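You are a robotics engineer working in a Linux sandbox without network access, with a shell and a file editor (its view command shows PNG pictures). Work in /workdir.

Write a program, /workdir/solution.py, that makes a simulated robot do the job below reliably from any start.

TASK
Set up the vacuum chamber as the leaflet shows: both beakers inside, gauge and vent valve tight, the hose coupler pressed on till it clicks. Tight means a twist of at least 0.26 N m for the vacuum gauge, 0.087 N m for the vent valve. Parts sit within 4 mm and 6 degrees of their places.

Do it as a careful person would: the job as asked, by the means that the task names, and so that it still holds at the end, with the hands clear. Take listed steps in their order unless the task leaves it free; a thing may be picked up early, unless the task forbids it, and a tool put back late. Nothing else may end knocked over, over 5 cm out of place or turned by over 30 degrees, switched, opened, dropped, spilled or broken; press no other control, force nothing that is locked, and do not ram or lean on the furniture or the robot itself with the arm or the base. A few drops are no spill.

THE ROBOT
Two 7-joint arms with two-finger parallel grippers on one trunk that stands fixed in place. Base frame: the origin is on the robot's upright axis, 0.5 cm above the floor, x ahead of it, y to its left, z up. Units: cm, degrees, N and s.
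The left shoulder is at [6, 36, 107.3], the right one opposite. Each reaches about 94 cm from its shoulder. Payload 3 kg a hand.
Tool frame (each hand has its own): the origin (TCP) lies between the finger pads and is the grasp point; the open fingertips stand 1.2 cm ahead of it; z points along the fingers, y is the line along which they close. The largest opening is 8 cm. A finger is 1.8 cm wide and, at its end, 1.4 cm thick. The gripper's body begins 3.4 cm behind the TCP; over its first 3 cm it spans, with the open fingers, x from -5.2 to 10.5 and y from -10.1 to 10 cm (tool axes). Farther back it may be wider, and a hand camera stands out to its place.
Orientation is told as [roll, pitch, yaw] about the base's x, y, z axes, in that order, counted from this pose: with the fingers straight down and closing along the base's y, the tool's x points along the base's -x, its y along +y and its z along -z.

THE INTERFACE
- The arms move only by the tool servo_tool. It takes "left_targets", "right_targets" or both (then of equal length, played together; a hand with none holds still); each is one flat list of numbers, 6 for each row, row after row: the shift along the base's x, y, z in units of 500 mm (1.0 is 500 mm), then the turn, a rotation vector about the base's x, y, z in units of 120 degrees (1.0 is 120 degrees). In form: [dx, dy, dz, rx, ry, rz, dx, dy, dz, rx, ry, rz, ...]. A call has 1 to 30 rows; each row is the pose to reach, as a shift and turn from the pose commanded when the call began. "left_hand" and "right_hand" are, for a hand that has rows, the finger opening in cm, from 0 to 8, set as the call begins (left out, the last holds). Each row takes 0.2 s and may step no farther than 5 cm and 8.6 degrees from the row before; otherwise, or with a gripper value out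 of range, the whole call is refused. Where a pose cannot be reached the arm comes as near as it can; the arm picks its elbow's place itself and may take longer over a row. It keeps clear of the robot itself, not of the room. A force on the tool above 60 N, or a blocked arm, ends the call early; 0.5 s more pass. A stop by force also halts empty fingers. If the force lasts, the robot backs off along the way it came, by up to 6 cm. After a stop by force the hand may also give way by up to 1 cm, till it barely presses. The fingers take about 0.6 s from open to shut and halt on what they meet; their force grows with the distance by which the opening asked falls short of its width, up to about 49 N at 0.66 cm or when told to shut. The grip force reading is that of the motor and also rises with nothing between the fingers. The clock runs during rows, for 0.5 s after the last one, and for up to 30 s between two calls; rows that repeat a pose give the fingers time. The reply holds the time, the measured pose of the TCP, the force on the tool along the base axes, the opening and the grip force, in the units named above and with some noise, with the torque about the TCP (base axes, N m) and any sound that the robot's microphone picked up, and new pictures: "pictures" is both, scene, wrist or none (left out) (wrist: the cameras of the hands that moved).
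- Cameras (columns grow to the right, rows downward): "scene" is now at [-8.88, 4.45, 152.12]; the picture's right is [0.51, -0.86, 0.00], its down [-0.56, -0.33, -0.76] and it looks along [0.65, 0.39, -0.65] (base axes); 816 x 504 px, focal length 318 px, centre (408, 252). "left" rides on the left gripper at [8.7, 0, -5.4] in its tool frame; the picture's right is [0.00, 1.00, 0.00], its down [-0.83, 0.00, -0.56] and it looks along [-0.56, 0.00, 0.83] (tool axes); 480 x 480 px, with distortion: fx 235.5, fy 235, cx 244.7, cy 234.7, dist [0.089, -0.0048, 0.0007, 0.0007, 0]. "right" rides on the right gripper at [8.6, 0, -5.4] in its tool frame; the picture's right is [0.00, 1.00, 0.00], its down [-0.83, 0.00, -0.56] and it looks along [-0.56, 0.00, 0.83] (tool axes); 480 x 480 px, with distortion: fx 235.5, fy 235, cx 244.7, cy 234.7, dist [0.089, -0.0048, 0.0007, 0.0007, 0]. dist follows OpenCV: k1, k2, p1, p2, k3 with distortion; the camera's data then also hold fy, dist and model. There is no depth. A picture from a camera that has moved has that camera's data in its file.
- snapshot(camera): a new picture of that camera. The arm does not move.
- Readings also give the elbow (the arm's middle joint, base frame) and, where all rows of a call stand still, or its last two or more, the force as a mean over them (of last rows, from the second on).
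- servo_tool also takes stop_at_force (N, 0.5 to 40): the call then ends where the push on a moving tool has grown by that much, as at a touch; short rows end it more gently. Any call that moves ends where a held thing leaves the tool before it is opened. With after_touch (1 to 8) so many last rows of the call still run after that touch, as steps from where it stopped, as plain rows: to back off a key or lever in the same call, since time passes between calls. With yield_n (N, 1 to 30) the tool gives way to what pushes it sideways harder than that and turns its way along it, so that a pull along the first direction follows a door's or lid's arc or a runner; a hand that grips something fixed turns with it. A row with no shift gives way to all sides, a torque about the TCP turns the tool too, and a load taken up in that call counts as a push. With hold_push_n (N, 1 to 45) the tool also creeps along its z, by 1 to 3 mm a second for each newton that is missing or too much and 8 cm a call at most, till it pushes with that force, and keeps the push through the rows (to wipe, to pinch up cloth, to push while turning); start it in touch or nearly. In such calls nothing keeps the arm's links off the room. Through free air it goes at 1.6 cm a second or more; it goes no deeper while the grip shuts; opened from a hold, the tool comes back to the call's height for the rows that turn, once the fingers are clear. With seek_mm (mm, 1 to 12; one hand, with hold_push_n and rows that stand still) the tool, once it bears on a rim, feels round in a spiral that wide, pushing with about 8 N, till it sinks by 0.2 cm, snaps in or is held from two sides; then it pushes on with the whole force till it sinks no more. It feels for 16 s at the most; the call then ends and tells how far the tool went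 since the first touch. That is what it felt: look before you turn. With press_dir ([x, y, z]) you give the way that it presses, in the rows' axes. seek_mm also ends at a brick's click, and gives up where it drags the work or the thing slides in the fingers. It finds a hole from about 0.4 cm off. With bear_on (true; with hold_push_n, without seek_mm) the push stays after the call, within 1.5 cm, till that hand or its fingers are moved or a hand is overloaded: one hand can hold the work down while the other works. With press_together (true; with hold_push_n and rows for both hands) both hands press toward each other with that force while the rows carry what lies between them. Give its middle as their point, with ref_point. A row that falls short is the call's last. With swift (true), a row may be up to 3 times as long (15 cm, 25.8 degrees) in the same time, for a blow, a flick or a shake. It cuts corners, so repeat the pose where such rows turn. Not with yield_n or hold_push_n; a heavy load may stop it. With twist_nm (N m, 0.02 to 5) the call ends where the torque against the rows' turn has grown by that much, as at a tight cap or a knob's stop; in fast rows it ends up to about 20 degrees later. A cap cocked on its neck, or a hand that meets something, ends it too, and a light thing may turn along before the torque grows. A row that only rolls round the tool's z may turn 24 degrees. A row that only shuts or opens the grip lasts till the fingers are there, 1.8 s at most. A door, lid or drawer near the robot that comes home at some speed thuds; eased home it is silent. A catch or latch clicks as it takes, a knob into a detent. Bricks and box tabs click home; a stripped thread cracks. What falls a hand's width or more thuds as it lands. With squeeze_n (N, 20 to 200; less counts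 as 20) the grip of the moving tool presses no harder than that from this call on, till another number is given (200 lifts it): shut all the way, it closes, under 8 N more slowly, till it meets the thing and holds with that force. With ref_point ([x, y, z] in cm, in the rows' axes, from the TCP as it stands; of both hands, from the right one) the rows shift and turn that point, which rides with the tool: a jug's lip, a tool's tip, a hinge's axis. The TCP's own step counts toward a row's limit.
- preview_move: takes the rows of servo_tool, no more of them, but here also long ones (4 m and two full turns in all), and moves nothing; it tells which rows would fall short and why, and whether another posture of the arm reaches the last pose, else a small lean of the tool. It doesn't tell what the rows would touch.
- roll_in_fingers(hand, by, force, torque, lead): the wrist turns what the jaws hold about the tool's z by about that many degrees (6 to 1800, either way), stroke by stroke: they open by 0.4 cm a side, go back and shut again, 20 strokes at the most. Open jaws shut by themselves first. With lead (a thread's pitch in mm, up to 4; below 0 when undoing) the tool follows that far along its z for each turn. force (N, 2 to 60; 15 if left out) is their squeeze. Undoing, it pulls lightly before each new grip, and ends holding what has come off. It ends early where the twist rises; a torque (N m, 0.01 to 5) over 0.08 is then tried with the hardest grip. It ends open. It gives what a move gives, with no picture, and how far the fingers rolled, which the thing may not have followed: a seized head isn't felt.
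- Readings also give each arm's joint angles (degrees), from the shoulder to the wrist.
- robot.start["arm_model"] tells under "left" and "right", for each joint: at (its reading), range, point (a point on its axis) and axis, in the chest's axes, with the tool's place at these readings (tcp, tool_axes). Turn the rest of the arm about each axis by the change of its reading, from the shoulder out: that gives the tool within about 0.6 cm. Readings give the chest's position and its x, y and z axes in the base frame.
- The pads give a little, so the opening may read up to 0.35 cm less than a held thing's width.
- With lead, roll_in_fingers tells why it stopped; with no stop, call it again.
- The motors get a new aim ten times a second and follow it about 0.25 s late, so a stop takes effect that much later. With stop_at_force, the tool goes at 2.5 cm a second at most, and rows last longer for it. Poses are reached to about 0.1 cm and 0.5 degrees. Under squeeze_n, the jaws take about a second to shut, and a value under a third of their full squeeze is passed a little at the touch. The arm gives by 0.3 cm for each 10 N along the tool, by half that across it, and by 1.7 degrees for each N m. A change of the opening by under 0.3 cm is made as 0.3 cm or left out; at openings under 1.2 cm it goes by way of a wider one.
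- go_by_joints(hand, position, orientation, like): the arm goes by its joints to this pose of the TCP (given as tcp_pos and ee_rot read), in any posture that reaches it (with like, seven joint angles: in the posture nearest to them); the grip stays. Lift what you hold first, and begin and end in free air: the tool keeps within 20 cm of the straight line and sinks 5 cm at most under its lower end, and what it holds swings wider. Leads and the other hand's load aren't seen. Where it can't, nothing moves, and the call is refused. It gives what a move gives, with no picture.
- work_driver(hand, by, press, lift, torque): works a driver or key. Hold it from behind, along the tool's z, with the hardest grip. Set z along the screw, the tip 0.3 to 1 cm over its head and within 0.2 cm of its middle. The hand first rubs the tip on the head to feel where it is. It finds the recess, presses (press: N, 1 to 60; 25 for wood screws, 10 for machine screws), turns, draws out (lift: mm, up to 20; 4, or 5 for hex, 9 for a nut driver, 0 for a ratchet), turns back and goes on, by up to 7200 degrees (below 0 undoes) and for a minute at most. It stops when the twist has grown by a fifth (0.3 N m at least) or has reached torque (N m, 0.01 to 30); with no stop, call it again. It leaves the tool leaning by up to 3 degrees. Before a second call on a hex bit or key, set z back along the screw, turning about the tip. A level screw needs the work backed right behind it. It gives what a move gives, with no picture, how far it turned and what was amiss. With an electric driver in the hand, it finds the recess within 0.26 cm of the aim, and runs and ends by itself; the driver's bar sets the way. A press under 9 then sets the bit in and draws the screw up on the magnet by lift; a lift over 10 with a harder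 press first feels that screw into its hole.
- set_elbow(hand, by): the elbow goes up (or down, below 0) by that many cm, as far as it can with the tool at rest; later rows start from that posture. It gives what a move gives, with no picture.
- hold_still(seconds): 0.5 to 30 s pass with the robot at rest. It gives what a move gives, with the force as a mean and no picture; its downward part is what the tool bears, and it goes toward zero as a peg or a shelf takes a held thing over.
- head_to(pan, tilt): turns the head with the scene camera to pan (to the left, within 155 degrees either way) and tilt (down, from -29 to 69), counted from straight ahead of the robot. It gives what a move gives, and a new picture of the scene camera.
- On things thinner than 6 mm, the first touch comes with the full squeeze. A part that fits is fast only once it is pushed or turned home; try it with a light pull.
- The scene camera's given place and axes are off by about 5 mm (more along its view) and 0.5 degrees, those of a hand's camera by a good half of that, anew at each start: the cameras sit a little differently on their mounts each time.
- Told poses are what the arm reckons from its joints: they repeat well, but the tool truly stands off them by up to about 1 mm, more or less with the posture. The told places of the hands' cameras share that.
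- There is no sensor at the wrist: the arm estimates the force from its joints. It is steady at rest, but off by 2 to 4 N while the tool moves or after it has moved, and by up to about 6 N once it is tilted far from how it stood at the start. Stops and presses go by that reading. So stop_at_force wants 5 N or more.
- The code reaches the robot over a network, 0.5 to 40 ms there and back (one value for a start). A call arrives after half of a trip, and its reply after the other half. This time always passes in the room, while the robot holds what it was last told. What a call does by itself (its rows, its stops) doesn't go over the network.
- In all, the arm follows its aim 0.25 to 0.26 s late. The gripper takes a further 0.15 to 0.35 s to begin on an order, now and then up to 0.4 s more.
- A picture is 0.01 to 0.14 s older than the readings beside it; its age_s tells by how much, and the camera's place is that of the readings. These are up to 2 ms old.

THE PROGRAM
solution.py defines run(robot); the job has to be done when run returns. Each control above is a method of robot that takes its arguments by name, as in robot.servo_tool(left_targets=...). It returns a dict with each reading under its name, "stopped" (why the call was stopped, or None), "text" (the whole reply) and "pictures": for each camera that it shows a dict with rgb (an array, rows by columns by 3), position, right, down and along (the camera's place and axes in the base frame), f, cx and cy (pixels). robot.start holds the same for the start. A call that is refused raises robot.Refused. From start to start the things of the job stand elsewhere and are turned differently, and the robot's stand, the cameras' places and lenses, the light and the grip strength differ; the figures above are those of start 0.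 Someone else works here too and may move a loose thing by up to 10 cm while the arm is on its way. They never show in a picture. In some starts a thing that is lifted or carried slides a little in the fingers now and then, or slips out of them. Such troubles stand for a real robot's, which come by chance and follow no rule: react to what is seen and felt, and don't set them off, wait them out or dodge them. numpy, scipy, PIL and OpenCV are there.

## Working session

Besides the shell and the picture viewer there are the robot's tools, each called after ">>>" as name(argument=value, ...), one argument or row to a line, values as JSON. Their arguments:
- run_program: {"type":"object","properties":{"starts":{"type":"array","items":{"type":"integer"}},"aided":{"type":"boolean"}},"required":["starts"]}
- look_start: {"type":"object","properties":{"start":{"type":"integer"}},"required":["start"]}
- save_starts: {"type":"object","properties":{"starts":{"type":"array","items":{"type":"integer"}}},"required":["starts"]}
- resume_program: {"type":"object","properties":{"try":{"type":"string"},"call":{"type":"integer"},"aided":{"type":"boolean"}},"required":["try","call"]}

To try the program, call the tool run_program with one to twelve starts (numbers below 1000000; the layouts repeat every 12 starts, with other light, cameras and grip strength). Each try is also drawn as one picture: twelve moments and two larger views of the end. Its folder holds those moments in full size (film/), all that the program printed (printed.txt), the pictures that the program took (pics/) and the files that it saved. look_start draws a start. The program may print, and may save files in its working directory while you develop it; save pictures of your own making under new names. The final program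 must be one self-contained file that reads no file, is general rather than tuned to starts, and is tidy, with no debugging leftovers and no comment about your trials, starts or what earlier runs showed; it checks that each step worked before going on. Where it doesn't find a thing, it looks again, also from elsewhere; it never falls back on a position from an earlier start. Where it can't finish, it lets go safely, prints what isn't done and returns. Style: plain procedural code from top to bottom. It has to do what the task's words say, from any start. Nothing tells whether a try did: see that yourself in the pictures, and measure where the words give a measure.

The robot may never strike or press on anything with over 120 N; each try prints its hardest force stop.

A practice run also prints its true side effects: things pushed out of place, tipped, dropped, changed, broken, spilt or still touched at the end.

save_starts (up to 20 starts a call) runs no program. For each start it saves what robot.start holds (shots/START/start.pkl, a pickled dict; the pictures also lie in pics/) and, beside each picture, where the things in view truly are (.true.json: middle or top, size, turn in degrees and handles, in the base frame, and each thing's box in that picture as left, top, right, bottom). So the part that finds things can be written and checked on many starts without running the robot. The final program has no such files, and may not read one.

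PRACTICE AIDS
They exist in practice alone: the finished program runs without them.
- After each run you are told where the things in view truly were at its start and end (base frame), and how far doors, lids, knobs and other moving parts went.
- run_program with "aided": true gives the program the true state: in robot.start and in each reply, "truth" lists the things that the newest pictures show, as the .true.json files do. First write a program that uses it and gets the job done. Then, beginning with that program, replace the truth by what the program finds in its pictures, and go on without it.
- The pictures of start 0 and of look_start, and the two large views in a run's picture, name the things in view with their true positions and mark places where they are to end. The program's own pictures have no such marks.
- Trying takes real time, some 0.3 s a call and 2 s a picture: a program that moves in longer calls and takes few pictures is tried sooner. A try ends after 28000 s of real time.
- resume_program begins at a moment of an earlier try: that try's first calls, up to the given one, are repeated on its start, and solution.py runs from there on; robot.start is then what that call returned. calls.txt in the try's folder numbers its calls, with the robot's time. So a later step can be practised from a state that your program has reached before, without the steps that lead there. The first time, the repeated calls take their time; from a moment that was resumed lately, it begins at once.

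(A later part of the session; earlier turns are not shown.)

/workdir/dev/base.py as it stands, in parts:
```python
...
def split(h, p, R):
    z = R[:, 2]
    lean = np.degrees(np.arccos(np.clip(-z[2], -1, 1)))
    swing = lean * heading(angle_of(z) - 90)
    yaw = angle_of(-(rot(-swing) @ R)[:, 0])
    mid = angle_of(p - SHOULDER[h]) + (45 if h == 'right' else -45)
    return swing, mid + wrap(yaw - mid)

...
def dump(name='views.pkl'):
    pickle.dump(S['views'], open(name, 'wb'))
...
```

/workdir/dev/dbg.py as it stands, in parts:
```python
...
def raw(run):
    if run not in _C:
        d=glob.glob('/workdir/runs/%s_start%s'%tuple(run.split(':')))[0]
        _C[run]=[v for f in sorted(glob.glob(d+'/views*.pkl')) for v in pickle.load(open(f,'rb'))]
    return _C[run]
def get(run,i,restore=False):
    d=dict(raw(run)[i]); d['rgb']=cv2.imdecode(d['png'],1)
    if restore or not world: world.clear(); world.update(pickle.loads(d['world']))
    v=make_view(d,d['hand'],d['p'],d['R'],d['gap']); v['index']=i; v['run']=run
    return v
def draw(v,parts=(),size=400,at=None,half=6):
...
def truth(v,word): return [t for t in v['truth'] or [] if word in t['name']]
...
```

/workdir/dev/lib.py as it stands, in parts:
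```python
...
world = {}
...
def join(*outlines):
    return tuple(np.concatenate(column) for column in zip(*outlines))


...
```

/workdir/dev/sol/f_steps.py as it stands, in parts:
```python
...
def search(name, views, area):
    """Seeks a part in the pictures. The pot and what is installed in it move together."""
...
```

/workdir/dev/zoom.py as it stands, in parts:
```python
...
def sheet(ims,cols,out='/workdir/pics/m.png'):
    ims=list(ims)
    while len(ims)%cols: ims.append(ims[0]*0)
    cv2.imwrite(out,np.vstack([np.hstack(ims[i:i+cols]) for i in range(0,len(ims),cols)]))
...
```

```bash
cd /workdir/dev; ./lg 018 48 318 360 150; echo; ./lg 018 59 322 337 170; python3 dbg.py 400 018:58/60,61/gauge 018:48/77,78,79,80/valve/lid 018:59/77,78,79,80,81,82/valve
```

```text
 319 738 put_aside -> None
 319 738 place_part -> False
 319 738 seated -> False [array([7.22, -24.3 , -11.9])]
 319 738 place_part valve
 324 748 refit -> True v[74, 75] valve c[66.33 10.52 75.22] y-29 t90.1 m67 | err [0.03 -0.18 0.22] y150.0 t90
 324 748 seated -> False [array([7.1 , -24.45, -11.9])]
 324 748 first_in_reach -> left valve w3.0 o5.2 [65.53 9.14 75.23] yaw -119 lean 35 => [60.42 37.06 91.11] yaw -90 lean 55 cost 1.3/2.0 of 12
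 327 760 refit -> True v[74, 75, 76] valve c[66.33 10.55 75.21] y-30 t90.1 m67 | err [0.03 -0.15 0.21] y150.0 t90
 329 766 take -> gap 2.82 hold [3.21 -0.05 2.28] [-94.12 -93.98 49.21]
 333 776 measure_load -> v77 hold [3.17 0.05 2.71] [-97.76 -98.51 46.4] valve c[54.92 36.92 101.88] y0 t5.4 m49 | err [0.02 0.12 -0.02] y103.0 t0
 333 776 refit -> True v[77] lid c[60.2 31.13 86.99] y-92 t0.3 m67 | err [0.1 0.03 -0.01] y-92.0 t0
 336 780 measure_load -> v78 hold [2.88 0.01 2.84] [-101.28 -101.54 42.08] valve c[60.43 37.02 97.67] y0 t5.3 m39 | err [0.03 0.02 0.07] y104.0 t6
 336 780 refit -> True v[77, 78] lid c[60.2 31.11 86.99] y-92 t0.2 m84 | err [0.1 0.01 -0.01] y-92.0 t0
 340 786 ! stopped in row 13 (left hand): the force on the tool changed by as muc [60.4, 37.01, 91.77] F [-1.3, -0.5, -0.9] Tz 0.06
 344 791 ! stopped in row 9 (left hand): the force on the tool changed by as much [60.52, 37.14, 91.82] F [-1.9, -0.5, 0.4] Tz 0.2
 348 796 ! stopped in row 11 (left hand): the force on the tool changed by as muc [60.44, 36.8, 91.43] F [-0.3, 0.2, -1.4] Tz 0.03
 349 800 lower -> True off [0. -0.23 0.25] F [-0.7 -1.5 4.4] valve c[60.41 36.87 89.78] y0 t0.3 m39 | err [0.01 0.07 0.08] y104.0 t11
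 350 800 ! ['heard: thud'] [60.44, 36.81, 91.43] F [-0.4, 0.4, -1.6] Tz 0.02
 351 802 ! ['heard: thud, thud, thud, thud'] [60.42, 36.85, 95.16] F [0.3, -1.0, 0.4] Tz -0.14
 355 813 refit -> False v[79, 80] valve c[60.41 36.87 89.78] y0 t0.3 m39 | err [-14.49 -63.73 86.08] y51.0 t12
 355 813 search -> False valve c[60.41 36.87 89.78] y0 t0.3 m39 | err [-14.49 -63.73 86.08] y51.0 t12
 359 821 search -> False valve c[60.41 36.87 89.78] y0 t0.3 m39 | err [-14.49 -63.73 86.08] y51.0 t12

 323 754 refit -> True v[74, 75] gauge c[65.26 17.68 91.81] y16 t0.2 m81 | err [0.06 -0.02 0.11] y-164.0 t0
 323 754 refit -> True v[74, 75] lid c[65.24 17.68 88.38] y-90 t0.2 m84 | err [0.04 -0.02 0.08] y-90.0 t0
 323 754 seated -> True [array([0.01, -0.01, -0.47])]
 323 754 screw_in -> True
 323 754 seated -> False [array([-5.03, -54.31, -12.15])]
 323 754 place_part valve
 328 766 refit -> True v[76, 77] valve c[58.58 -28.96 76.36] y-137 t90.0 m62 | err [0.08 0.04 0.06] y-48.0 t90
 328 766 seated -> False [array([-5.07, -54.39, -12.15])]
 328 766 first_in_reach -> right valve w3.0 o5.2 [57.5 -27.79 76.62] yaw 132 lean 35 => [65.02 23.72 92.5] yaw -15 lean 55 cost 1.7/4.1 of 5
 331 779 refit -> True v[76, 77, 78] valve c[58.57 -28.94 76.36] y-137 t90.0 m58 | err [0.07 0.06 0.06] y-48.0 t90
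 333 784 take -> gap 2.88 hold [3.1 0.03 2.55] [-94.19 -94.03 49.55]
 337 794 measure_load RAISED the valve does not sit in the fingers as it should
 337 794 place_part RAISED the valve does not sit in the fingers as it should
 337 794 recover valve
```

View /workdir/pics/m.png

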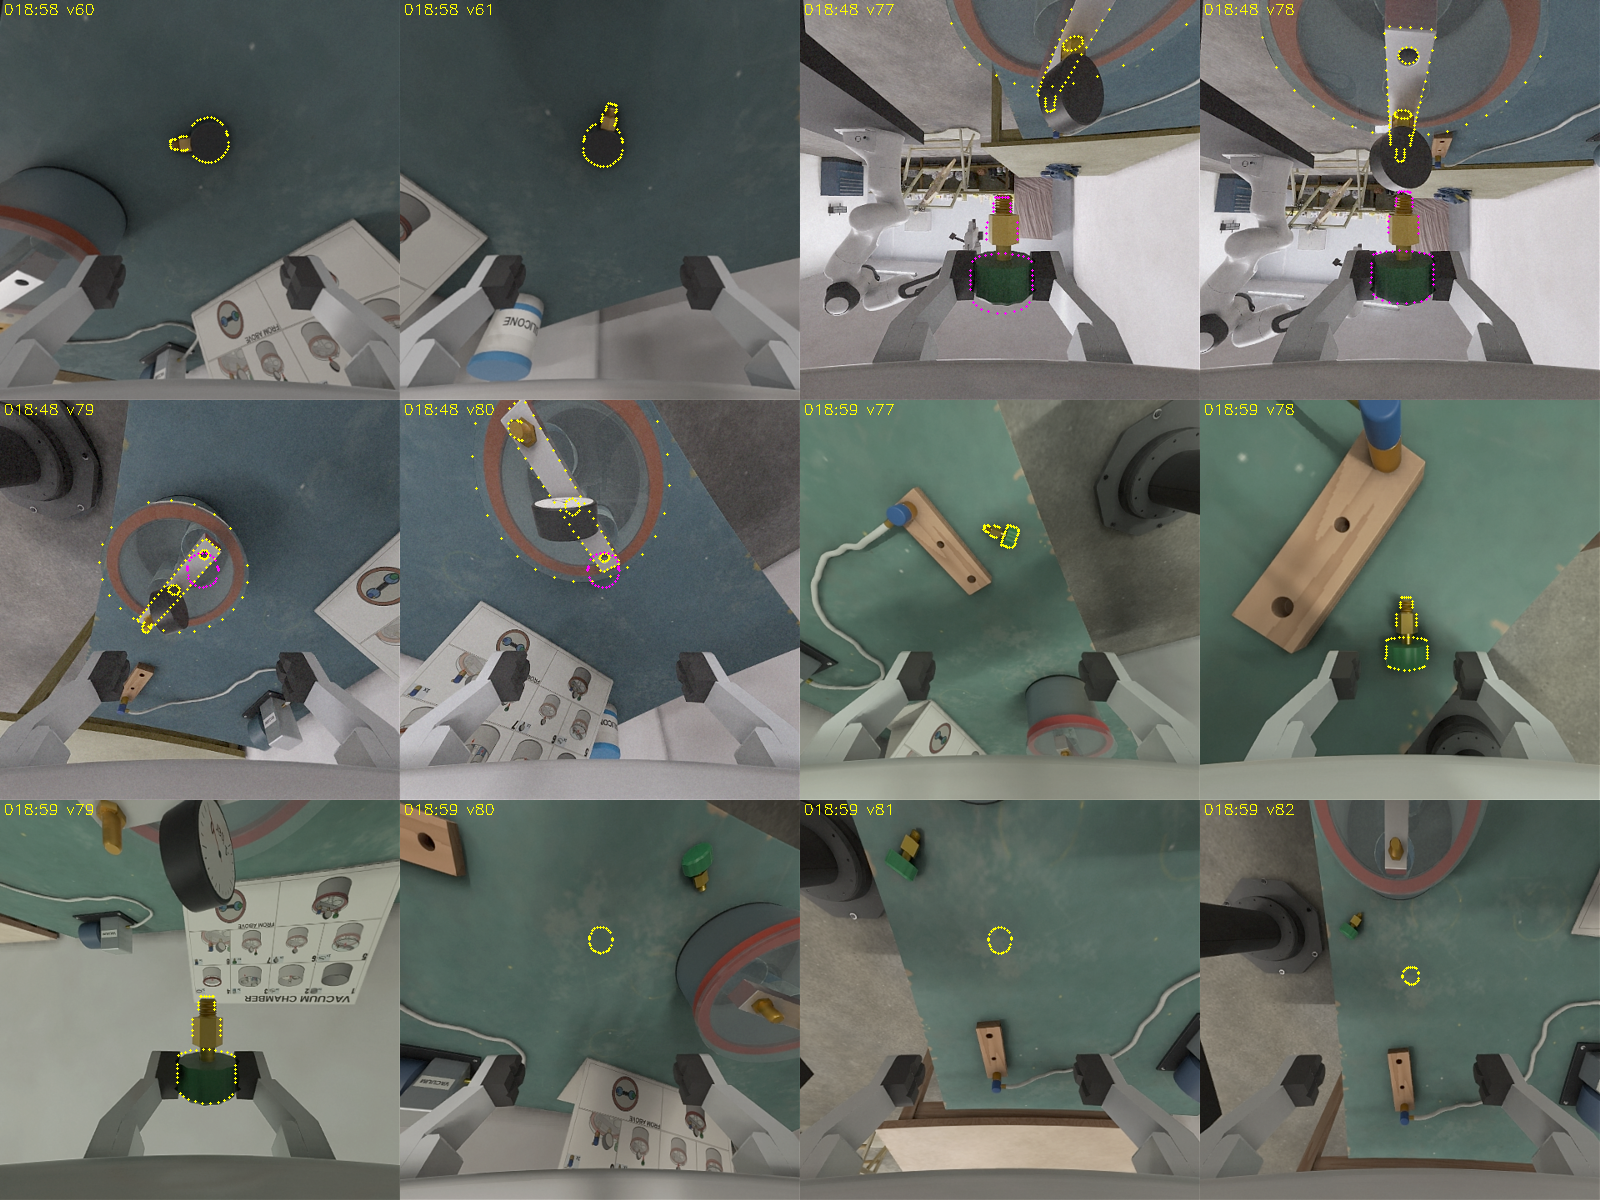

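```bash
cd /workdir/dev; cat > tab1.py <<'E'
import re,glob,sys,numpy as np
from collections import defaultdict
np.set_printoptions(precision=2,suppress=True,linewidth=200)
D=defaultdict(list)
for f in sorted(glob.glob('../runs/%s_start*/log.txt'%sys.argv[1])):
    s=f.split('start')[1].split('/')[0]; n=0
    for l in open(f):
        if 'force on the tool changed' in l: n+=1
        m=re.search(r'(measure_load|lower|refit) -> (\S+).* (\w+) c\[.*?\] y(\S+) t(\S+) m(\d+) \| err \[(.*?)\] y(\S+) t(\S+)',l)
        if m:
            e=np.array(m[7].split(),float)
            if m[1]=='lower':
                off=np.array(re.search(r'off \[(.*?)\]',l)[1].split(),float)
                D['lower',m[3]].append('%s:%s n%d z%.2f t%s'%(s,m[2][0],n,off[2],m[9]))
            elif m[1]=='measure_load': D['load',m[3]].append((int(m[6]),np.hypot(*e[:2]),e[2],abs(float(m[5])-float(m[9])),s,m[2]))
            elif m[2]=='True': D['refit',m[3]].append((int(m[6]),np.hypot(*e[:2]),e[2],abs(float(m[5])-float(m[9])),s,re.search(r'v\[.*?\]',l)[0]))
            n=0
for k in sorted(D):
    if k[0]=='lower': print(k[1],' | '.join(D[k]))
    else:
        A=np.array([d[:4] for d in D[k]]); print(*k,len(A),'m',np.percentile(A[:,0],[0,10,50]),'xy',np.percentile(A[:,1],[50,90,100]),'z',np.percentile(A[:,2],[0,50,100]),'t',np.percentile(A[:,3],[50,100]),[d[4]+d[5] for d in D[k] if d[1]>.3 or d[3]>3][:6])
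E
python3 tab1.py 018
```

```text
load beaker 43 m [56. 61. 69.] xy [0.07 0.15 0.28] z [-0.15  0.11  0.53] t [0.3 4. ] ['56v41']
load carrier 22 m [83.  86.1 87.5] xy [0.06 0.09 0.12] z [-0.01  0.13  0.31] t [0.3 0.8] []
load coupler 9 m [47. 51. 60.] xy [0.2  0.24 0.26] z [-0.18 -0.07  0.03] t [2.1 4.8] ['52v102', '52v110', '57v98']
load gasket 18 m [51.  58.8 66.5] xy [0.23 0.32 0.35] z [-0.66 -0.2   0.01] t [0.95 2.4 ] ['54v72', '54v73', '57v54', '58v44']
load gauge 26 m [46. 49. 66.] xy [0.12 0.25 0.52] z [-1.39  0.04  0.26] t [ 1.2 27.5] ['49v77', '50v71', '50v72', '52v72', '54v92', '56v66']
load lid 19 m [63.  64.8 76. ] xy [0.09 0.14 0.15] z [-0.1   0.03  0.09] t [0.2 0.8] []
load valve 14 m [31.  33.3 39. ] xy [0.18 0.67 1.28] z [-0.59  0.1   0.43] t [ 5.95 25.1 ] ['48v73', '48v77', '50v82', '50v83', '52v91', '52v92']
beaker 48:T n1 z0.07 t1 | 48:T n1 z-0.01 t1 | 49:T n1 z0.35 t1 | 49:T n1 z0.09 t0 | 50:T n1 z0.11 t0 | 50:F n13 z1.44 t6 | 50:T n1 z0.28 t1 | 52:T n1 z0.36 t2 | 52:T n1 z0.04 t0 | 54:T n1 z0.12 t0 | 54:T n1 z-0.06 t87 | 54:T n1 z0.43 t0 | 54:T n1 z0.12 t0 | 54:T n1 z0.09 t0 | 56:T n1 z0.04 t1 | 56:T n1 z-0.01 t4 | 56:T n1 z0.05 t0 | 57:T n1 z0.11 t0 | 57:T n1 z0.11 t1 | 58:T n1 z0.22 t1 | 58:T n1 z0.18 t1 | 59:T n1 z0.04 t0 | 59:T n1 z-0.01 t0
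carrier 48:T n1 z0.00 t0 | 49:T n1 z0.10 t0 | 50:T n1 z0.07 t0 | 52:T n1 z0.14 t0 | 53:T n1 z0.04 t0 | 54:T n1 z0.03 t0 | 55:T n1 z0.04 t0 | 56:T n1 z0.10 t0 | 57:T n1 z0.07 t0 | 58:T n1 z0.08 t0 | 59:T n1 z0.04 t0
coupler 50:T n1 z0.09 t2 | 52:T n0 z-1.10 t5 | 52:T n1 z0.45 t5 | 56:T n3 z0.16 t2 | 57:F n13 z3.03 t7
gasket 48:T n1 z-0.24 t1 | 49:T n1 z-0.39 t3 | 50:T n1 z-0.21 t2 | 52:T n1 z-0.23 t2 | 54:T n1 z-0.28 t4 | 56:T n1 z-0.20 t0 | 57:T n1 z-0.37 t0 | 58:T n1 z-0.08 t4 | 59:T n1 z-0.22 t2
gauge 48:T n1 z-0.01 t0 | 49:T n1 z0.08 t90 | 49:T n1 z0.03 t0 | 50:T n1 z-0.04 t90 | 50:T n2 z0.06 t5 | 52:T n1 z-0.46 t68 | 52:T n1 z0.00 t0 | 54:T n1 z-0.06 t90 | 54:T n1 z-0.02 t0 | 56:F n1 z2.48 t63 | 56:T n1 z-0.09 t89 | 56:T n2 z0.15 t6 | 57:T n1 z-0.08 t89 | 57:T n1 z0.03 t0 | 58:T n1 z0.03 t90 | 59:T n1 z0.09 t89 | 59:T n1 z-0.01 t0
lid 48:T n1 z0.09 t0 | 49:T n1 z0.12 t0 | 50:T n1 z0.13 t0 | 52:T n1 z0.12 t0 | 54:T n1 z0.14 t0 | 56:T n1 z0.13 t0 | 57:T n1 z0.12 t0 | 58:T n1 z0.14 t0 | 59:T n1 z0.10 t0
valve 48:T n1 z0.25 t115 | 48:T n3 z0.25 t11 | 50:T n2 z0.21 t6 | 52:T n12 z-0.01 t0 | 54:T n1 z0.30 t89 | 54:F n13 z1.34 t15 | 56:T n6 z0.21 t5 | 57:T n7 z0.16 t5
refit beaker 92 m [52.  70.1 83. ] xy [0.07 0.15 0.24] z [-0.07  0.07  0.52] t [0.2 1.3] []
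refit carrier 100 m [55.  65.9 85. ] xy [0.07 0.11 0.22] z [-0.1   0.02  0.18] t [0.1 0.5] []
refit coupler 21 m [43. 48. 80.] xy [0.16 0.29 0.3 ] z [-0.1   0.22  1.91] t [2.6 3.5] ['50v[95, 96]', '57v[104, 105]']
refit gasket 48 m [42.  47.7 67. ] xy [0.08 0.14 0.19] z [-0.2  -0.05  0.07] t [0.3 0.8] []
refit gauge 60 m [49.  60.9 74. ] xy [0.07 0.16 0.32] z [-0.42 -0.03  0.15] t [0.2 1.7] ['52v[73, 74]', '52v[73, 74, 75]']
refit lid 103 m [63. 71. 83.] xy [0.07 0.13 0.25] z [-0.12  0.    0.15] t [0.2 0.5] []
refit pot 99 m [43. 67. 86.] xy [0.07 0.16 0.28] z [-0.02  0.1   0.26] t [0.1 0.5] []
refit valve 36 m [51.  55.5 72.5] xy [0.08 0.19 0.35] z [-0.09  0.05  0.37] t [ 0.1 18. ] ['54v[105, 106]', '54v[107, 108]', '54v[110, 111]']
```

```bash
cd /workdir/dev; cat > v1.py <<'E'
from dbg import *
L=[]
for s in range(48,60):
    run='018:%d'%s; prev=None
    for i,d in enumerate(raw(run)):
        w=pickle.loads(d['world']); n=w['load'] and w['load'][0]
        if n: L.append((run,i,n.split()[-1],n!=prev))
        prev=n
pickle.dump(L,open('loads018.pkl','wb'))
ims=[]
for kind,cnt in (('valve',10),('gauge',10),('coupler',5)):
    for run,i,k,first in [l for l in L if l[2]==kind and l[3]][:cnt]:
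        v=get(run,i,True); p=world['parts'][kind]
        ims.append(draw(v,[p],320,p['p']+p['R'][:,2]*{'valve':2.6,'gauge':4.2,'coupler':2.3}[kind],{'valve':3,'gauge':4.6,'coupler':3}[kind]))
sheet(ims,5)
E
python3 v1.py
```

```text
(no output)
```

View /workdir/pics/m.png

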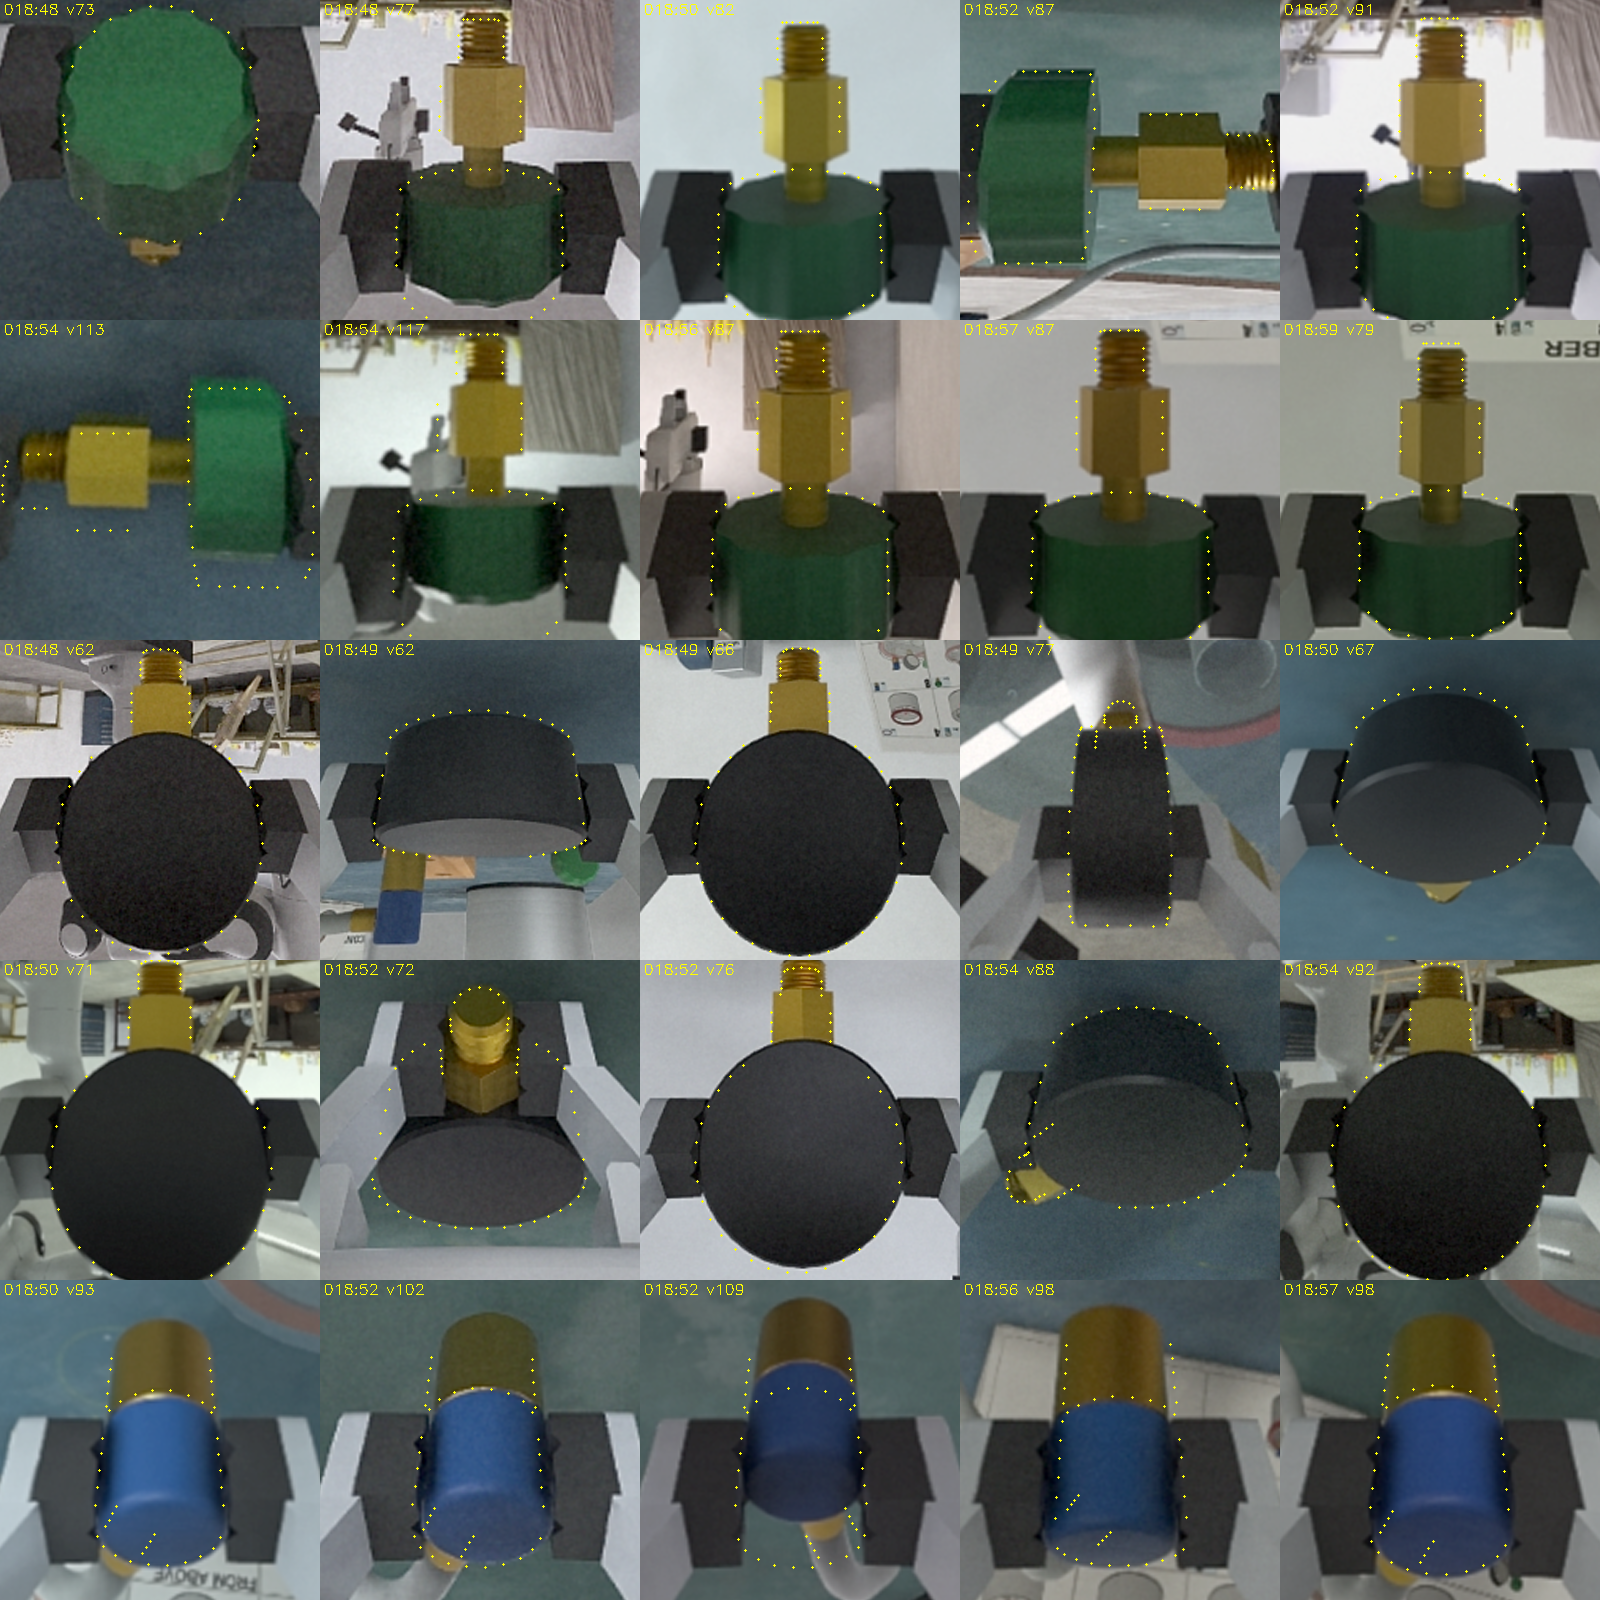

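```bash
cd /workdir/dev; for s in 50 56 57; do ./lg 018 $s | grep -A1 "lower.*valve" | grep refit; done; ./lg 018 57 | grep -A34 "place_part coupler" | grep -v "seated\|force on the tool" | head -24; echo;  ./lg 018 52 | grep -A60 "place_part coupler" | grep -v "seated\|force on the tool" | head -30
```

```text
 451 947 refit -> True v[84, 85] valve c[67.81 16.83 90.41] y59 t2.1 m90 | err [0.01 0.03 0.01] y145.0 t0
 415 930 refit -> True v[89, 90] valve c[65.64 28.6 89.37] y0 t1.4 m89 | err [-0.06 0.1 0.07] y91.0 t0
 407 921 refit -> True v[89, 90] valve c[68.82 11.6 89.03] y60 t1.3 m85 | err [-0.08 -0. -0.07] y102.0 t0
 506 1138 place_part coupler
 511 1150 refit -> True v[95, 96] coupler c[59.56 -47.49 77.01] y-100 t0.0 m90 | err [-0.14 0.11 -0.09] y-100.0 t0
 511 1150 PREVIEW right hand would fall short: row 4, 5, 6, 7, 8, 9 (row 4: joint 7 at its end (1 is at the shoulder); short by 0.0 cm and 32.0 degr
 511 1150 first_in_reach -> right coupler w2.1 o4.3 [58.97 -47.38 78.41] yaw 9 lean 0 => [67.57 -0.23 91.09] yaw 24 lean 0 cost 1.5/2.9 of 12
 514 1161 refit -> True v[95, 96, 97] coupler c[59.57 -47.5 77.] y-99 t0.1 m82 | err [-0.13 0.1 -0.1] y-100.0 t0
 516 1166 take -> gap 2.03 hold [-0.01 0. 3.48] [-147.68 102.7 -0.03]
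 520 1174 measure_load -> v98 hold [-0.05 0.05 3.54] [145.19 -101.28 -5.14] coupler c[70.57 -4.86 99.42] y-85 t4.6 m62 | err [0.07 0.14 -0.18] y-86.0 t1
 520 1174 refit -> True v[98] lid c[68.33 5.67 86.51] y-98 t0.3 m70 | err [-0.17 0.07 -0.09] y-98.0 t0
 523 1178 measure_load -> v99 hold [0.23 -0.07 3.48] [144.44 -100.76 -11.12] coupler c[67.93 -0.32 96.63] y-85 t3.9 m65 | err [-0.07 -0.02 -0.17] y-86.0 t4
 523 1178 refit -> True v[98, 99] lid c[68.33 5.64 86.51] y-97 t0.3 m76 | err [-0.17 0.04 -0.09] y-98.0 t0
 576 1242 lower -> False off [0.31 0.2 3.03] F [-0.4 -1.1 -1.3] coupler c[68.41 -0.05 92.74] y-85 t0.2 m65 | err [0.01 0.05 -0.16] y-82.0 t7
 576 1242 place_part RAISED the coupler did not go into its place
 576 1242 recover coupler
 581 1260 place_part coupler
 586 1270 refit -> False v[100, 101] coupler c[65.64 -17.99 75.06] y-85 t0.2 m65 | err [1.54 0.31 -0.04] y-150.0 t3
 586 1270 search -> False coupler c[65.64 -17.99 75.06] y-85 t0.2 m65 | err [1.54 0.31 -0.04] y-150.0 t3
 590 1278 search -> True coupler c[63.9 -18.3 77.01] y-152 t0.0 m62 | err [-0.2 -0. 1.91] y-150.0 t3
 595 1286 refit -> True v[104, 105] coupler c[63.8 -18.34 77.01] y-159 t0.0 m52 | err [-0.3 -0.04 1.91] y-150.0 t3
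 595 1286 first_in_reach -> right coupler w2.1 o4.3 [63.59 -17.78 78.41] yaw 90 lean 0 => [67.51 -0.3 91.1] yaw 119 lean 0 cost 0.6/1.6 of 12
 598 1298 take RAISED the coupler has moved
 598 1298 place_part RAISED the coupler has moved
 598 1298 recover None
 600 1302 place_part coupler
 604 1310 refit -> True v[107, 108] coupler c[63.81 -18.35 77.01] y-160 t0.0 m51 | err [-0.29 -0.05 1.91] y-150.0 t3

 543 1245 place_part coupler
 548 1256 refit -> True v[99, 100] coupler c[68.84 -38.87 78.23] y-86 t0.0 m88 | err [0.04 0.03 0.03] y-86.0 t0
 548 1256 PREVIEW right hand would fall short: row 6, 7 (row 6: joint 1 at its end (1 is at the shoulder); short by 11.7 cm and 0.0 degrees; another
 548 1256 PREVIEW right hand would fall short: row 6, 7 (row 6: joint 1 at its end (1 is at the shoulder); short by 11.6 cm and 3.0 degrees; another
 548 1256 PREVIEW right hand would fall short: row 4, 5, 6, 7, 8, 9 (row 4: joint 1, 3, 7 at its end (1 is at the shoulder); short by 0.2 cm and 78.
 548 1256 PREVIEW right hand would fall short: row 6, 7 (row 6: joint 1 at its end (1 is at the shoulder); short by 11.7 cm and 4.0 degrees; another
 548 1256 PREVIEW right hand would fall short: row 6, 7 (row 6: joint 1 at its end (1 is at the shoulder); short by 11.8 cm and 7.0 degrees; another
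 548 1256 PREVIEW right hand would fall short: row 6, 7 (row 6: joint 1 at its end (1 is at the shoulder); short by 11.8 cm and 4.0 degrees; another
 548 1256 PREVIEW right hand would fall short: row 5, 6 (row 5: joint 1 at its end (1 is at the shoulder); short by 11.8 cm and 4.0 degrees; another
 548 1256 PREVIEW right hand would fall short: row 5, 6 (row 5: joint 1 at its end (1 is at the shoulder); short by 11.9 cm and 6.0 degrees; another
 548 1256 PREVIEW right hand would fall short: row 4, 5, 6, 7, 8, 9 (row 4: joint 1, 3, 7 at its end (1 is at the shoulder); short by 0.2 cm and 78.
 548 1256 PREVIEW right hand would fall short: row 6, 7 (row 6: joint 1 at its end (1 is at the shoulder); short by 11.6 cm and 7.0 degrees; another
 548 1256 PREVIEW right hand would fall short: row 6, 7 (row 6: joint 1 at its end (1 is at the shoulder); short by 11.7 cm and 7.0 degrees; another
 548 1256 PREVIEW right hand would fall short: row 4, 5, 6, 7, 8, 9 (row 4: joint 1, 3, 7 at its end (1 is at the shoulder); short by 0.2 cm and 78.
 548 1256 first_in_reach -> None of 12
 548 1256 put_aside coupler
 548 1256 first_in_reach -> right coupler w2.1 o4.3 [68.24 -38.9 79.62] yaw 23 lean 0 => [65.01 -12. 79.63] yaw 19 lean 0 cost 0.8/2.2 of 12
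 551 1267 refit -> True v[99, 100, 101] coupler c[68.84 -38.84 78.25] y-86 t0.1 m83 | err [0.04 0.06 0.05] y-86.0 t0
 553 1273 take -> gap 2.08 hold [-0.05 -0.08 3.38] [-147.51 102.8 0.07]
 557 1287 measure_load -> v102 hold [0.09 0.08 3.49] [143.82 -100.51 -3.87] coupler c[65.55 -11.83 80.02] y-89 t4.8 m55 | err [0.15 0.07 -0.18] y-90.0 t0
 561 1294 lower -> True off [0.02 -0.02 -1.1] F [-0.2 0.6 0.8] coupler c[65.63 -12.01 77.13] y-90 t0.4 m55 | err [0.13 -0.01 -0.07] y-90.0 t5
 563 1298 put_aside -> None
 563 1298 place_part -> False
 563 1298 place_part coupler
 568 1312 refit -> True v[103, 104] coupler c[65.02 -12.41 77.13] y-89 t0.4 m49 | err [0.02 0.29 0.83] y-128.0 t3
 568 1312 first_in_reach -> left coupler w2.1 o4.3 [64.42 -12.4 78.52] yaw -19 lean 0 => [63.63 14.03 92.36] yaw -46 lean 0 cost 1.3/2.3 of 12
 571 1323 take RAISED the coupler has moved
 571 1323 place_part RAISED the coupler has moved
 571 1323 recover None
 573 1326 place_part coupler
```

```bash
cd /workdir/dev; ./lg 018 49 250 345 150 | grep -v "force on the tool" | tail -32; echo; ./lg 018 53 112 165 170 | grep -v "seated"; python3 - <<'E'
from dbg import *
v=get('018:57',99); print(truth(v,'coupler')); print(truth(v,'valve'))
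E
```

```text
 255 563 turn_fitting -> False by 51
 263 584 turn_fitting -> False by 179
 271 608 turn_fitting -> False by 180
 279 629 turn_fitting -> False by 179
 287 651 turn_fitting -> False by 180
 298 696 turn_fitting -> False by 180
 307 723 ! stopped in row 26 (left hand): the torque grew by the amount asked; th [65.95, 11.69, 92.8] F [-0.2, -0.6, 0.0] Tz -0.32
 314 735 twist_tight -> False
 315 735 ! stopped in row 7 (left hand): the torque grew by the amount asked; the [65.92, 11.74, 92.8] F [0.7, -1.2, -1.3] Tz -0.08
 321 742 twist_tight -> False
 322 742 ! stopped in row 3 (left hand): the torque grew by the amount asked; the [65.91, 11.78, 92.78] F [0.2, 0.4, -1.0] Tz -0.3
 329 749 twist_tight -> True
 329 749 turn_fitting -> True by 140
 336 761 refit -> True v[72, 73] gauge c[65.93 11.68 90.45] y-116 t1.3 m73 | err [0.03 -0.02 0.05] y63.0 t0
 336 761 refit -> False v[72, 73] lid c[65.91 12. 86.96] y-90 t0.2 m78 | err [0.01 0.3 -0.04] y-103.0 t0
 336 761 seated -> False [array([0.1 , -0.34, -0.41])]
 336 761 screw_in -> False
 336 761 seated -> False [array([0.1 , -0.34, -0.41])]
 336 761 place_part gauge
 340 768 refit -> True v[74, 75] gauge c[65.91 11.66 90.49] y-116 t1.5 m70 | err [0.01 -0.04 0.09] y63.0 t0
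 340 768 seated -> False [array([0.08, -0.37, -0.37])]
 340 768 first_in_reach -> left gauge w2.2 o4.4 [65.85 11.68 92.83] yaw -116 lean 0 => [65.91 12. 93.2] yaw -119 lean 1 cost 0.7/0.9 of 12
 343 772 refit -> True v[74, 75, 76] gauge c[65.93 11.65 90.47] y-117 t1.4 m62 | err [0.03 -0.05 0.07] y63.0 t0
 345 777 take -> gap 2.21 hold [0.03 0.14 5.94] [-0.05 -179.81 1.93]

 113 257 refit -> False v[37, 38] carrier c[64.95 10.77 79.03] y90 t0.3 m88 | err [-0.35 1.07 -0.07] y-102.0 t0
 113 257 search -> False carrier c[64.95 10.77 79.03] y90 t0.3 m88 | err [-0.35 1.07 -0.07] y-102.0 t0
 117 265 search -> False carrier c[64.95 10.77 79.03] y90 t0.3 m88 | err [-0.35 1.07 -0.07] y-102.0 t0
 117 265 place_part RAISED the carrier is not where it was
 117 265 recover first beaker
 118 265 ! stopped in row 9 (left hand): the held thing left the tool; the comman ['heard: thud'] [74.24, 27.32, 96.53] F [2.6, -0.9, 0.2] Tz 0.13
 120 272 place_part first beaker
 124 284 refit -> False v[41, 42] first beaker c[74.04 28.16 93.47] y56 t15.9 m64 | err [13.64 -0.74 15.37] y-101.0 t0
 124 284 search -> False first beaker c[74.04 28.16 93.47] y56 t15.9 m64 | err [13.64 -0.74 15.37] y-101.0 t0
 128 292 search -> False first beaker c[74.04 28.16 93.47] y56 t15.9 m64 | err [13.64 -0.74 15.37] y-101.0 t0
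[{'name': 'hose coupler', 'centre': [68.0, -0.3, 96.8], 'size': [2.1, 3.3, 4.0], 'yaw': -86.0, 'tilt': 4, 'foot_top_z': [94.7, 98.9]}]
[{'name': 'vent valve', 'centre': [69.3, 11.6, 88.8], 'size': [3.0, 3.0, 4.8], 'yaw': 100.0, 'tilt': 0, 'foot_top_z': [86.4, 91.2]}]
```

```bash
cd /workdir/dev; ./lg 018 53 84 113 150 | grep -v "seated\|force on" | tail -9; grep -h "^30[6-9] \|^3[12][0-9] " ../runs/018_start49/trace.txt | awk '{print $1,$2,$4,$5}' > /tmp/a; python3 - <<'E'
import re,glob
for s in (48,49,50,52,54,56,57,59):
    T={}
    for l in open(f'/workdir/runs/018_start{s}/trace.txt'):
        m=re.search(r'^(\d+) .* p(\[.*?\]) r(\[.*?\]) F(\[.*?\]) T(\[.*?\]) g(\S+) (.*)',l); T[int(m[1])]=[eval(m[i]) for i in (2,3,4,5)]+[m[7]]
    for l in open(f'/workdir/runs/018_start{s}/log.txt'):
        if 'twist_tight' in l:
            c=int(l.split()[0]); a=c-1
            while 'stopped' not in T[a][4] and a>c-12: a-=1
            print(s,l.split()[-1][0],'y%.0f'%T[a][1][2],' '.join('%.1f:%.2f'%(T[a][1][2]-T[i][1][2],T[i][3][2]) for i in range(a,c+1)),'Fz',T[c-1][2][2])
    print(s,[sum(int(x) for x in re.findall(r'by (\d+)\n',b)) for b in open(f'/workdir/runs/018_start{s}/log.txt').read().split('screw_in ')[1::2]])
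E
```

```text
 97 221 place_part first beaker
 101 230 refit -> True v[33, 34] first beaker c[82.11 18.02 78.17] y0 t0.0 m91 | err [0.01 -0.08 0.07] y33.0 t0
 101 230 first_in_reach -> left first beaker w5.1 o7.3 [82.12 18.02 81.37] yaw -134 lean 0 => [65.02 6.19 82.21] yaw -104 lean 0 cost 1.6/2.6 of 12
 104 238 refit -> True v[33, 34, 35] first beaker c[82.11 18.04 78.18] y0 t0.0 m90 | err [0.01 -0.06 0.08] y33.0 t0
 106 244 take -> gap 5.17 hold [-0.01 -0.01 7.2] [-166.33 -68.71 -0.03]
 109 250 measure_load -> v36 hold [-0.03 0.02 7.18] [166.2 68.66 0.21] first beaker c[60.37 7.5 93.17] y29 t0.0 m64 | err [-0.03 -0. 0.07] y62.0 t0
 109 250 refit -> False v[36] carrier c[64.95 10.77 79.03] y90 t0.3 m88 | err [-0.35 1.07 -0.07] y-102.0 t0
 113 257 refit -> False v[37, 38] carrier c[64.95 10.77 79.03] y90 t0.3 m88 | err [-0.35 1.07 -0.07] y-102.0 t0
 113 257 search -> False carrier c[64.95 10.77 79.03] y90 t0.3 m88 | err [-0.35 1.07 -0.07] y-102.0 t0
48 F y-26 0.0:-0.21 0.0:-0.23 0.1:0.07 1.3:0.30 2.3:0.20 3.2:0.19 3.2:-0.09 Fz 14.0
48 T y-31 0.0:-0.03 0.0:-0.02 0.1:0.54 0.4:0.91 0.3:0.04 Fz 14.6
48 [1078]
49 F y-96 0.0:-0.32 -0.1:-0.34 0.0:0.12 0.8:0.39 1.7:0.38 2.7:0.36 4.0:0.19 3.9:-0.46 Fz 10.3
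49 F y-108 0.0:-0.08 0.0:-0.08 0.3:0.30 1.1:0.37 2.1:0.20 3.0:0.15 3.0:-0.20 Fz 10.7
49 T y-114 0.0:-0.30 0.0:-0.31 0.1:0.15 0.6:0.48 1.4:0.56 2.5:0.55 3.4:0.68 3.4:-0.09 Fz 10.6
49 [1089]
50 F y-30 0.0:0.21 0.0:0.23 0.0:0.23 94.6:0.21 127.0:0.32 127.0:0.32 127.9:0.34 128.8:0.33 130.0:0.33 131.0:0.30 131.9:0.28 133.1:0.16 133.1:0.16 Fz 17.9
50 F y-5 0.0:0.21 0.0:0.21 1.0:0.19 1.9:0.16 2.9:0.16 3.8:0.22 4.8:0.21 5.8:0.17 5.8:0.18 Fz 11.5
50 T y-32 0.0:-0.18 0.0:-0.16 0.1:0.24 0.6:0.55 1.4:0.59 2.3:0.45 3.1:0.53 4.3:0.52 5.1:0.49 6.4:0.73 6.1:-0.06 Fz 11.6
50 F y-48 0.0:0.11 0.0:0.10 95.0:0.33 95.0:0.35 96.2:0.35 97.2:0.31 98.1:0.30 99.1:0.26 100.1:0.31 101.0:0.26 102.0:0.22 102.9:0.28 102.4:0.23 Fz 14.0
50 T y-137 0.0:0.27 0.1:0.24 0.6:0.50 0.6:0.28 Fz 11.3
50 [1085, 1080]
52 F y20 0.0:-0.08 0.0:-0.05 0.4:0.11 1.7:0.04 2.4:-0.01 3.7:0.04 3.7:-0.09 Fz 11.6
52 T y-1 0.0:-0.29 0.0:-0.26 0.1:0.19 1.0:0.26 1.4:0.60 1.5:1.00 1.3:-0.17 Fz 14.1
52 T y-136 0.0:0.15 0.0:0.13 0.8:0.26 1.2:0.59 1.2:0.14 Fz 12.7
52 [1077, 1075]
54 F y-16 0.0:-0.15 0.0:-0.13 0.1:0.21 1.1:0.36 2.1:0.32 3.0:0.35 3.9:0.38 5.0:0.31 5.8:0.36 6.9:0.41 6.8:0.08 Fz 10.4
54 T y-31 0.0:-0.01 -0.1:0.01 0.0:0.35 0.8:0.65 0.7:0.06 Fz 9.0
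54 [1076]
56 T y-31 0.0:0.01 0.0:0.03 0.3:0.42 0.4:0.74 0.4:0.06 Fz 15.5
56 T y-123 0.0:-0.02 0.0:-0.01 0.6:0.37 0.6:0.54 0.5:0.09 Fz 15.5
56 [1079, 1074]
57 T y19 0.0:0.10 0.0:0.09 41.2:0.42 41.2:0.42 42.1:0.42 42.9:0.45 44.2:0.49 44.9:0.49 46.0:0.49 47.1:0.49 48.2:0.51 48.8:0.48 48.8:0.04 Fz 16.1
57 F y-104 0.0:0.14 0.0:0.13 0.7:0.19 1.7:0.17 2.7:0.15 3.7:0.16 3.7:0.15 Fz 12.4
57 T y-128 0.0:0.05 0.0:0.03 0.1:0.49 0.0:0.03 Fz 11.4
57 [1076, 1074]
59 T y16 0.0:-0.05 0.0:-0.03 0.1:0.45 0.7:0.64 0.6:-0.07 Fz 11.6
59 [1077]
```

```bash
cd /workdir/dev; python3 - <<'E'
import re,glob
for s in (48,49,50,52,54,56,57,59):
    L=open(f'/workdir/runs/018_start{s}/log.txt').read()
    b=L.split('screw_in ')[1]
    print(s,'lid',re.findall(r'lid c\[.*?\] y(\S+) .* y(\S+) t',b))
    last=int(b.strip().split('\n')[-1].split()[0]); out=[]
    for l in open(f'/workdir/runs/018_start{s}/trace.txt'):
        m=re.search(r'^(\d+) .* p(\[.*?\]) r(\[.*?\]) F(\[.*?\]) T(\[.*?\]) g(\S+) (.*)',l)
        if last-75<int(m[1])<last and ('twist_nm' in l or "'left_hand': 6.4" in l or "'right_hand': 6.4" in l): out.append('%.0f:%.2f%s'%(eval(m[3])[2],eval(m[5])[2],'!' if m[7] else '') if 'twist' in l else '(%.2f)'%eval(m[5])[2])
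    print('   ',' '.join(out[-17:]))
E
grep -h "slide_pot$\|slide_pot \|refit.*\(pot\|carrier\) c" ../runs/018_start53/log.txt | tr -s ' ' | cut -c1-140 | tail -9 | head -7
```

```text
48 lid [('-91', '-92.0'), ('-92', '-92.0')]
    (0.03) -55:-0.14 -140:-0.02 (-0.05) -55:0.02 -140:-0.10 (-0.07) -2:-0.03 -44:-0.07 -86:-0.04 -127:-0.10 -140:0.07 (-0.07) -2:-0.09 -26:-0.21! -31:-0.03! (0.06)
49 lid [('-90', '-90.0'), ('-90', '-103.0')]
    -156:-0.02 (-0.18) -71:-0.15 -156:0.08 (-0.08) -18:-0.18 -60:-0.15 -102:0.05 -143:0.06 -157:-0.24 (-0.04) -18:0.01 -60:-0.12 -96:-0.32! -108:-0.08! -114:-0.30! (-0.26)
50 lid [('-91', '-92.0'), ('-99', '-99.0')]
    -157:0.08 (0.06) -72:0.14 -157:0.23 (0.21) -72:0.05 -157:0.13 (0.12) -19:0.16 -61:0.13 -102:0.09 -144:0.09 -157:0.02 (0.05) -19:0.23 -32:-0.18! (0.05)
52 lid [('-101', '-102.0'), ('-102', '-102.0')]
    -150:-0.10 (-0.07) -65:-0.03 -150:-0.09 (-0.08) -65:-0.03 -150:0.02 (0.00) -12:-0.09 -54:-0.16 -96:0.07 -138:-0.06 -150:-0.13 (-0.17) 20:-0.08! -1:-0.29! (-0.11)
54 lid [('-98', '-99.0'), ('-103', '-103.0')]
    -155:0.07 (0.07) -70:-0.06 -155:0.09 (0.04) -70:0.15 -155:-0.06 (-0.08) -17:0.07 -59:-0.03 -100:0.00 -142:0.15 -155:0.06 (0.02) -16:-0.15! -31:-0.01! (0.16)
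56 lid [('-87', '-87.0'), ('-88', '-89.0')]
    -148:0.09 (0.14) -63:0.13 -148:0.10 (0.07) -63:0.16 -148:0.11 (0.09) -9:0.13 -51:0.06 -93:0.10 -135:0.13 -148:0.12 (0.13) -9:0.27 -31:0.01! (0.10)
57 lid [('-94', '-94.0'), ('-95', '-95.0')]
    -76:0.14 -161:0.05 (0.06) -76:0.13 -161:0.05 (0.01) -76:0.16 -161:0.03 (0.00) -22:0.19 -64:0.08 -106:0.02 -148:0.20 -161:0.15 (0.09) -22:0.42 (0.02)
59 lid [('-90', '-90.0'), ('-90', '-90.0')]
    -67:-0.06 -152:-0.17 (-0.18) -67:-0.03 -152:-0.08 (-0.09) -67:-0.13 -152:-0.12 (-0.12) -14:-0.11 -56:-0.16 -98:0.06 -140:-0.21 -152:0.08 (-0.06) 16:-0.05! (-0.12)
 80 185 refit -> True v[26, 27] pot c[78.94 2.92 79.4 ] y0 t0.1 m87 | err [-0.06 -0.08 0.1 ] y-78.0 t0
 80 185 slide_pot 
 84 192 refit -> True v[28, 29] pot c[78.93 2.92 79.4 ] y0 t0.2 m88 | err [-0.07 -0.08 0.1 ] y-78.0 t0
 87 197 refit -> True v[28, 29, 30] pot c[78.94 2.92 79.4 ] y0 t0.2 m84 | err [-0.06 -0.08 0.1 ] y-78.0 t0
 97 221 refit -> True v[31, 32] pot c[65.36 9.65 79.4 ] y0 t0.1 m92 | err [-0.04 -0.15 0.1 ] y-87.0 t0
 97 221 refit -> False v[31, 32] carrier c[64.95 10.77 79.03] y90 t0.3 m88 | err [-0.35 1.07 -0.07] y-102.0 t0
 97 221 slide_pot -> None
```

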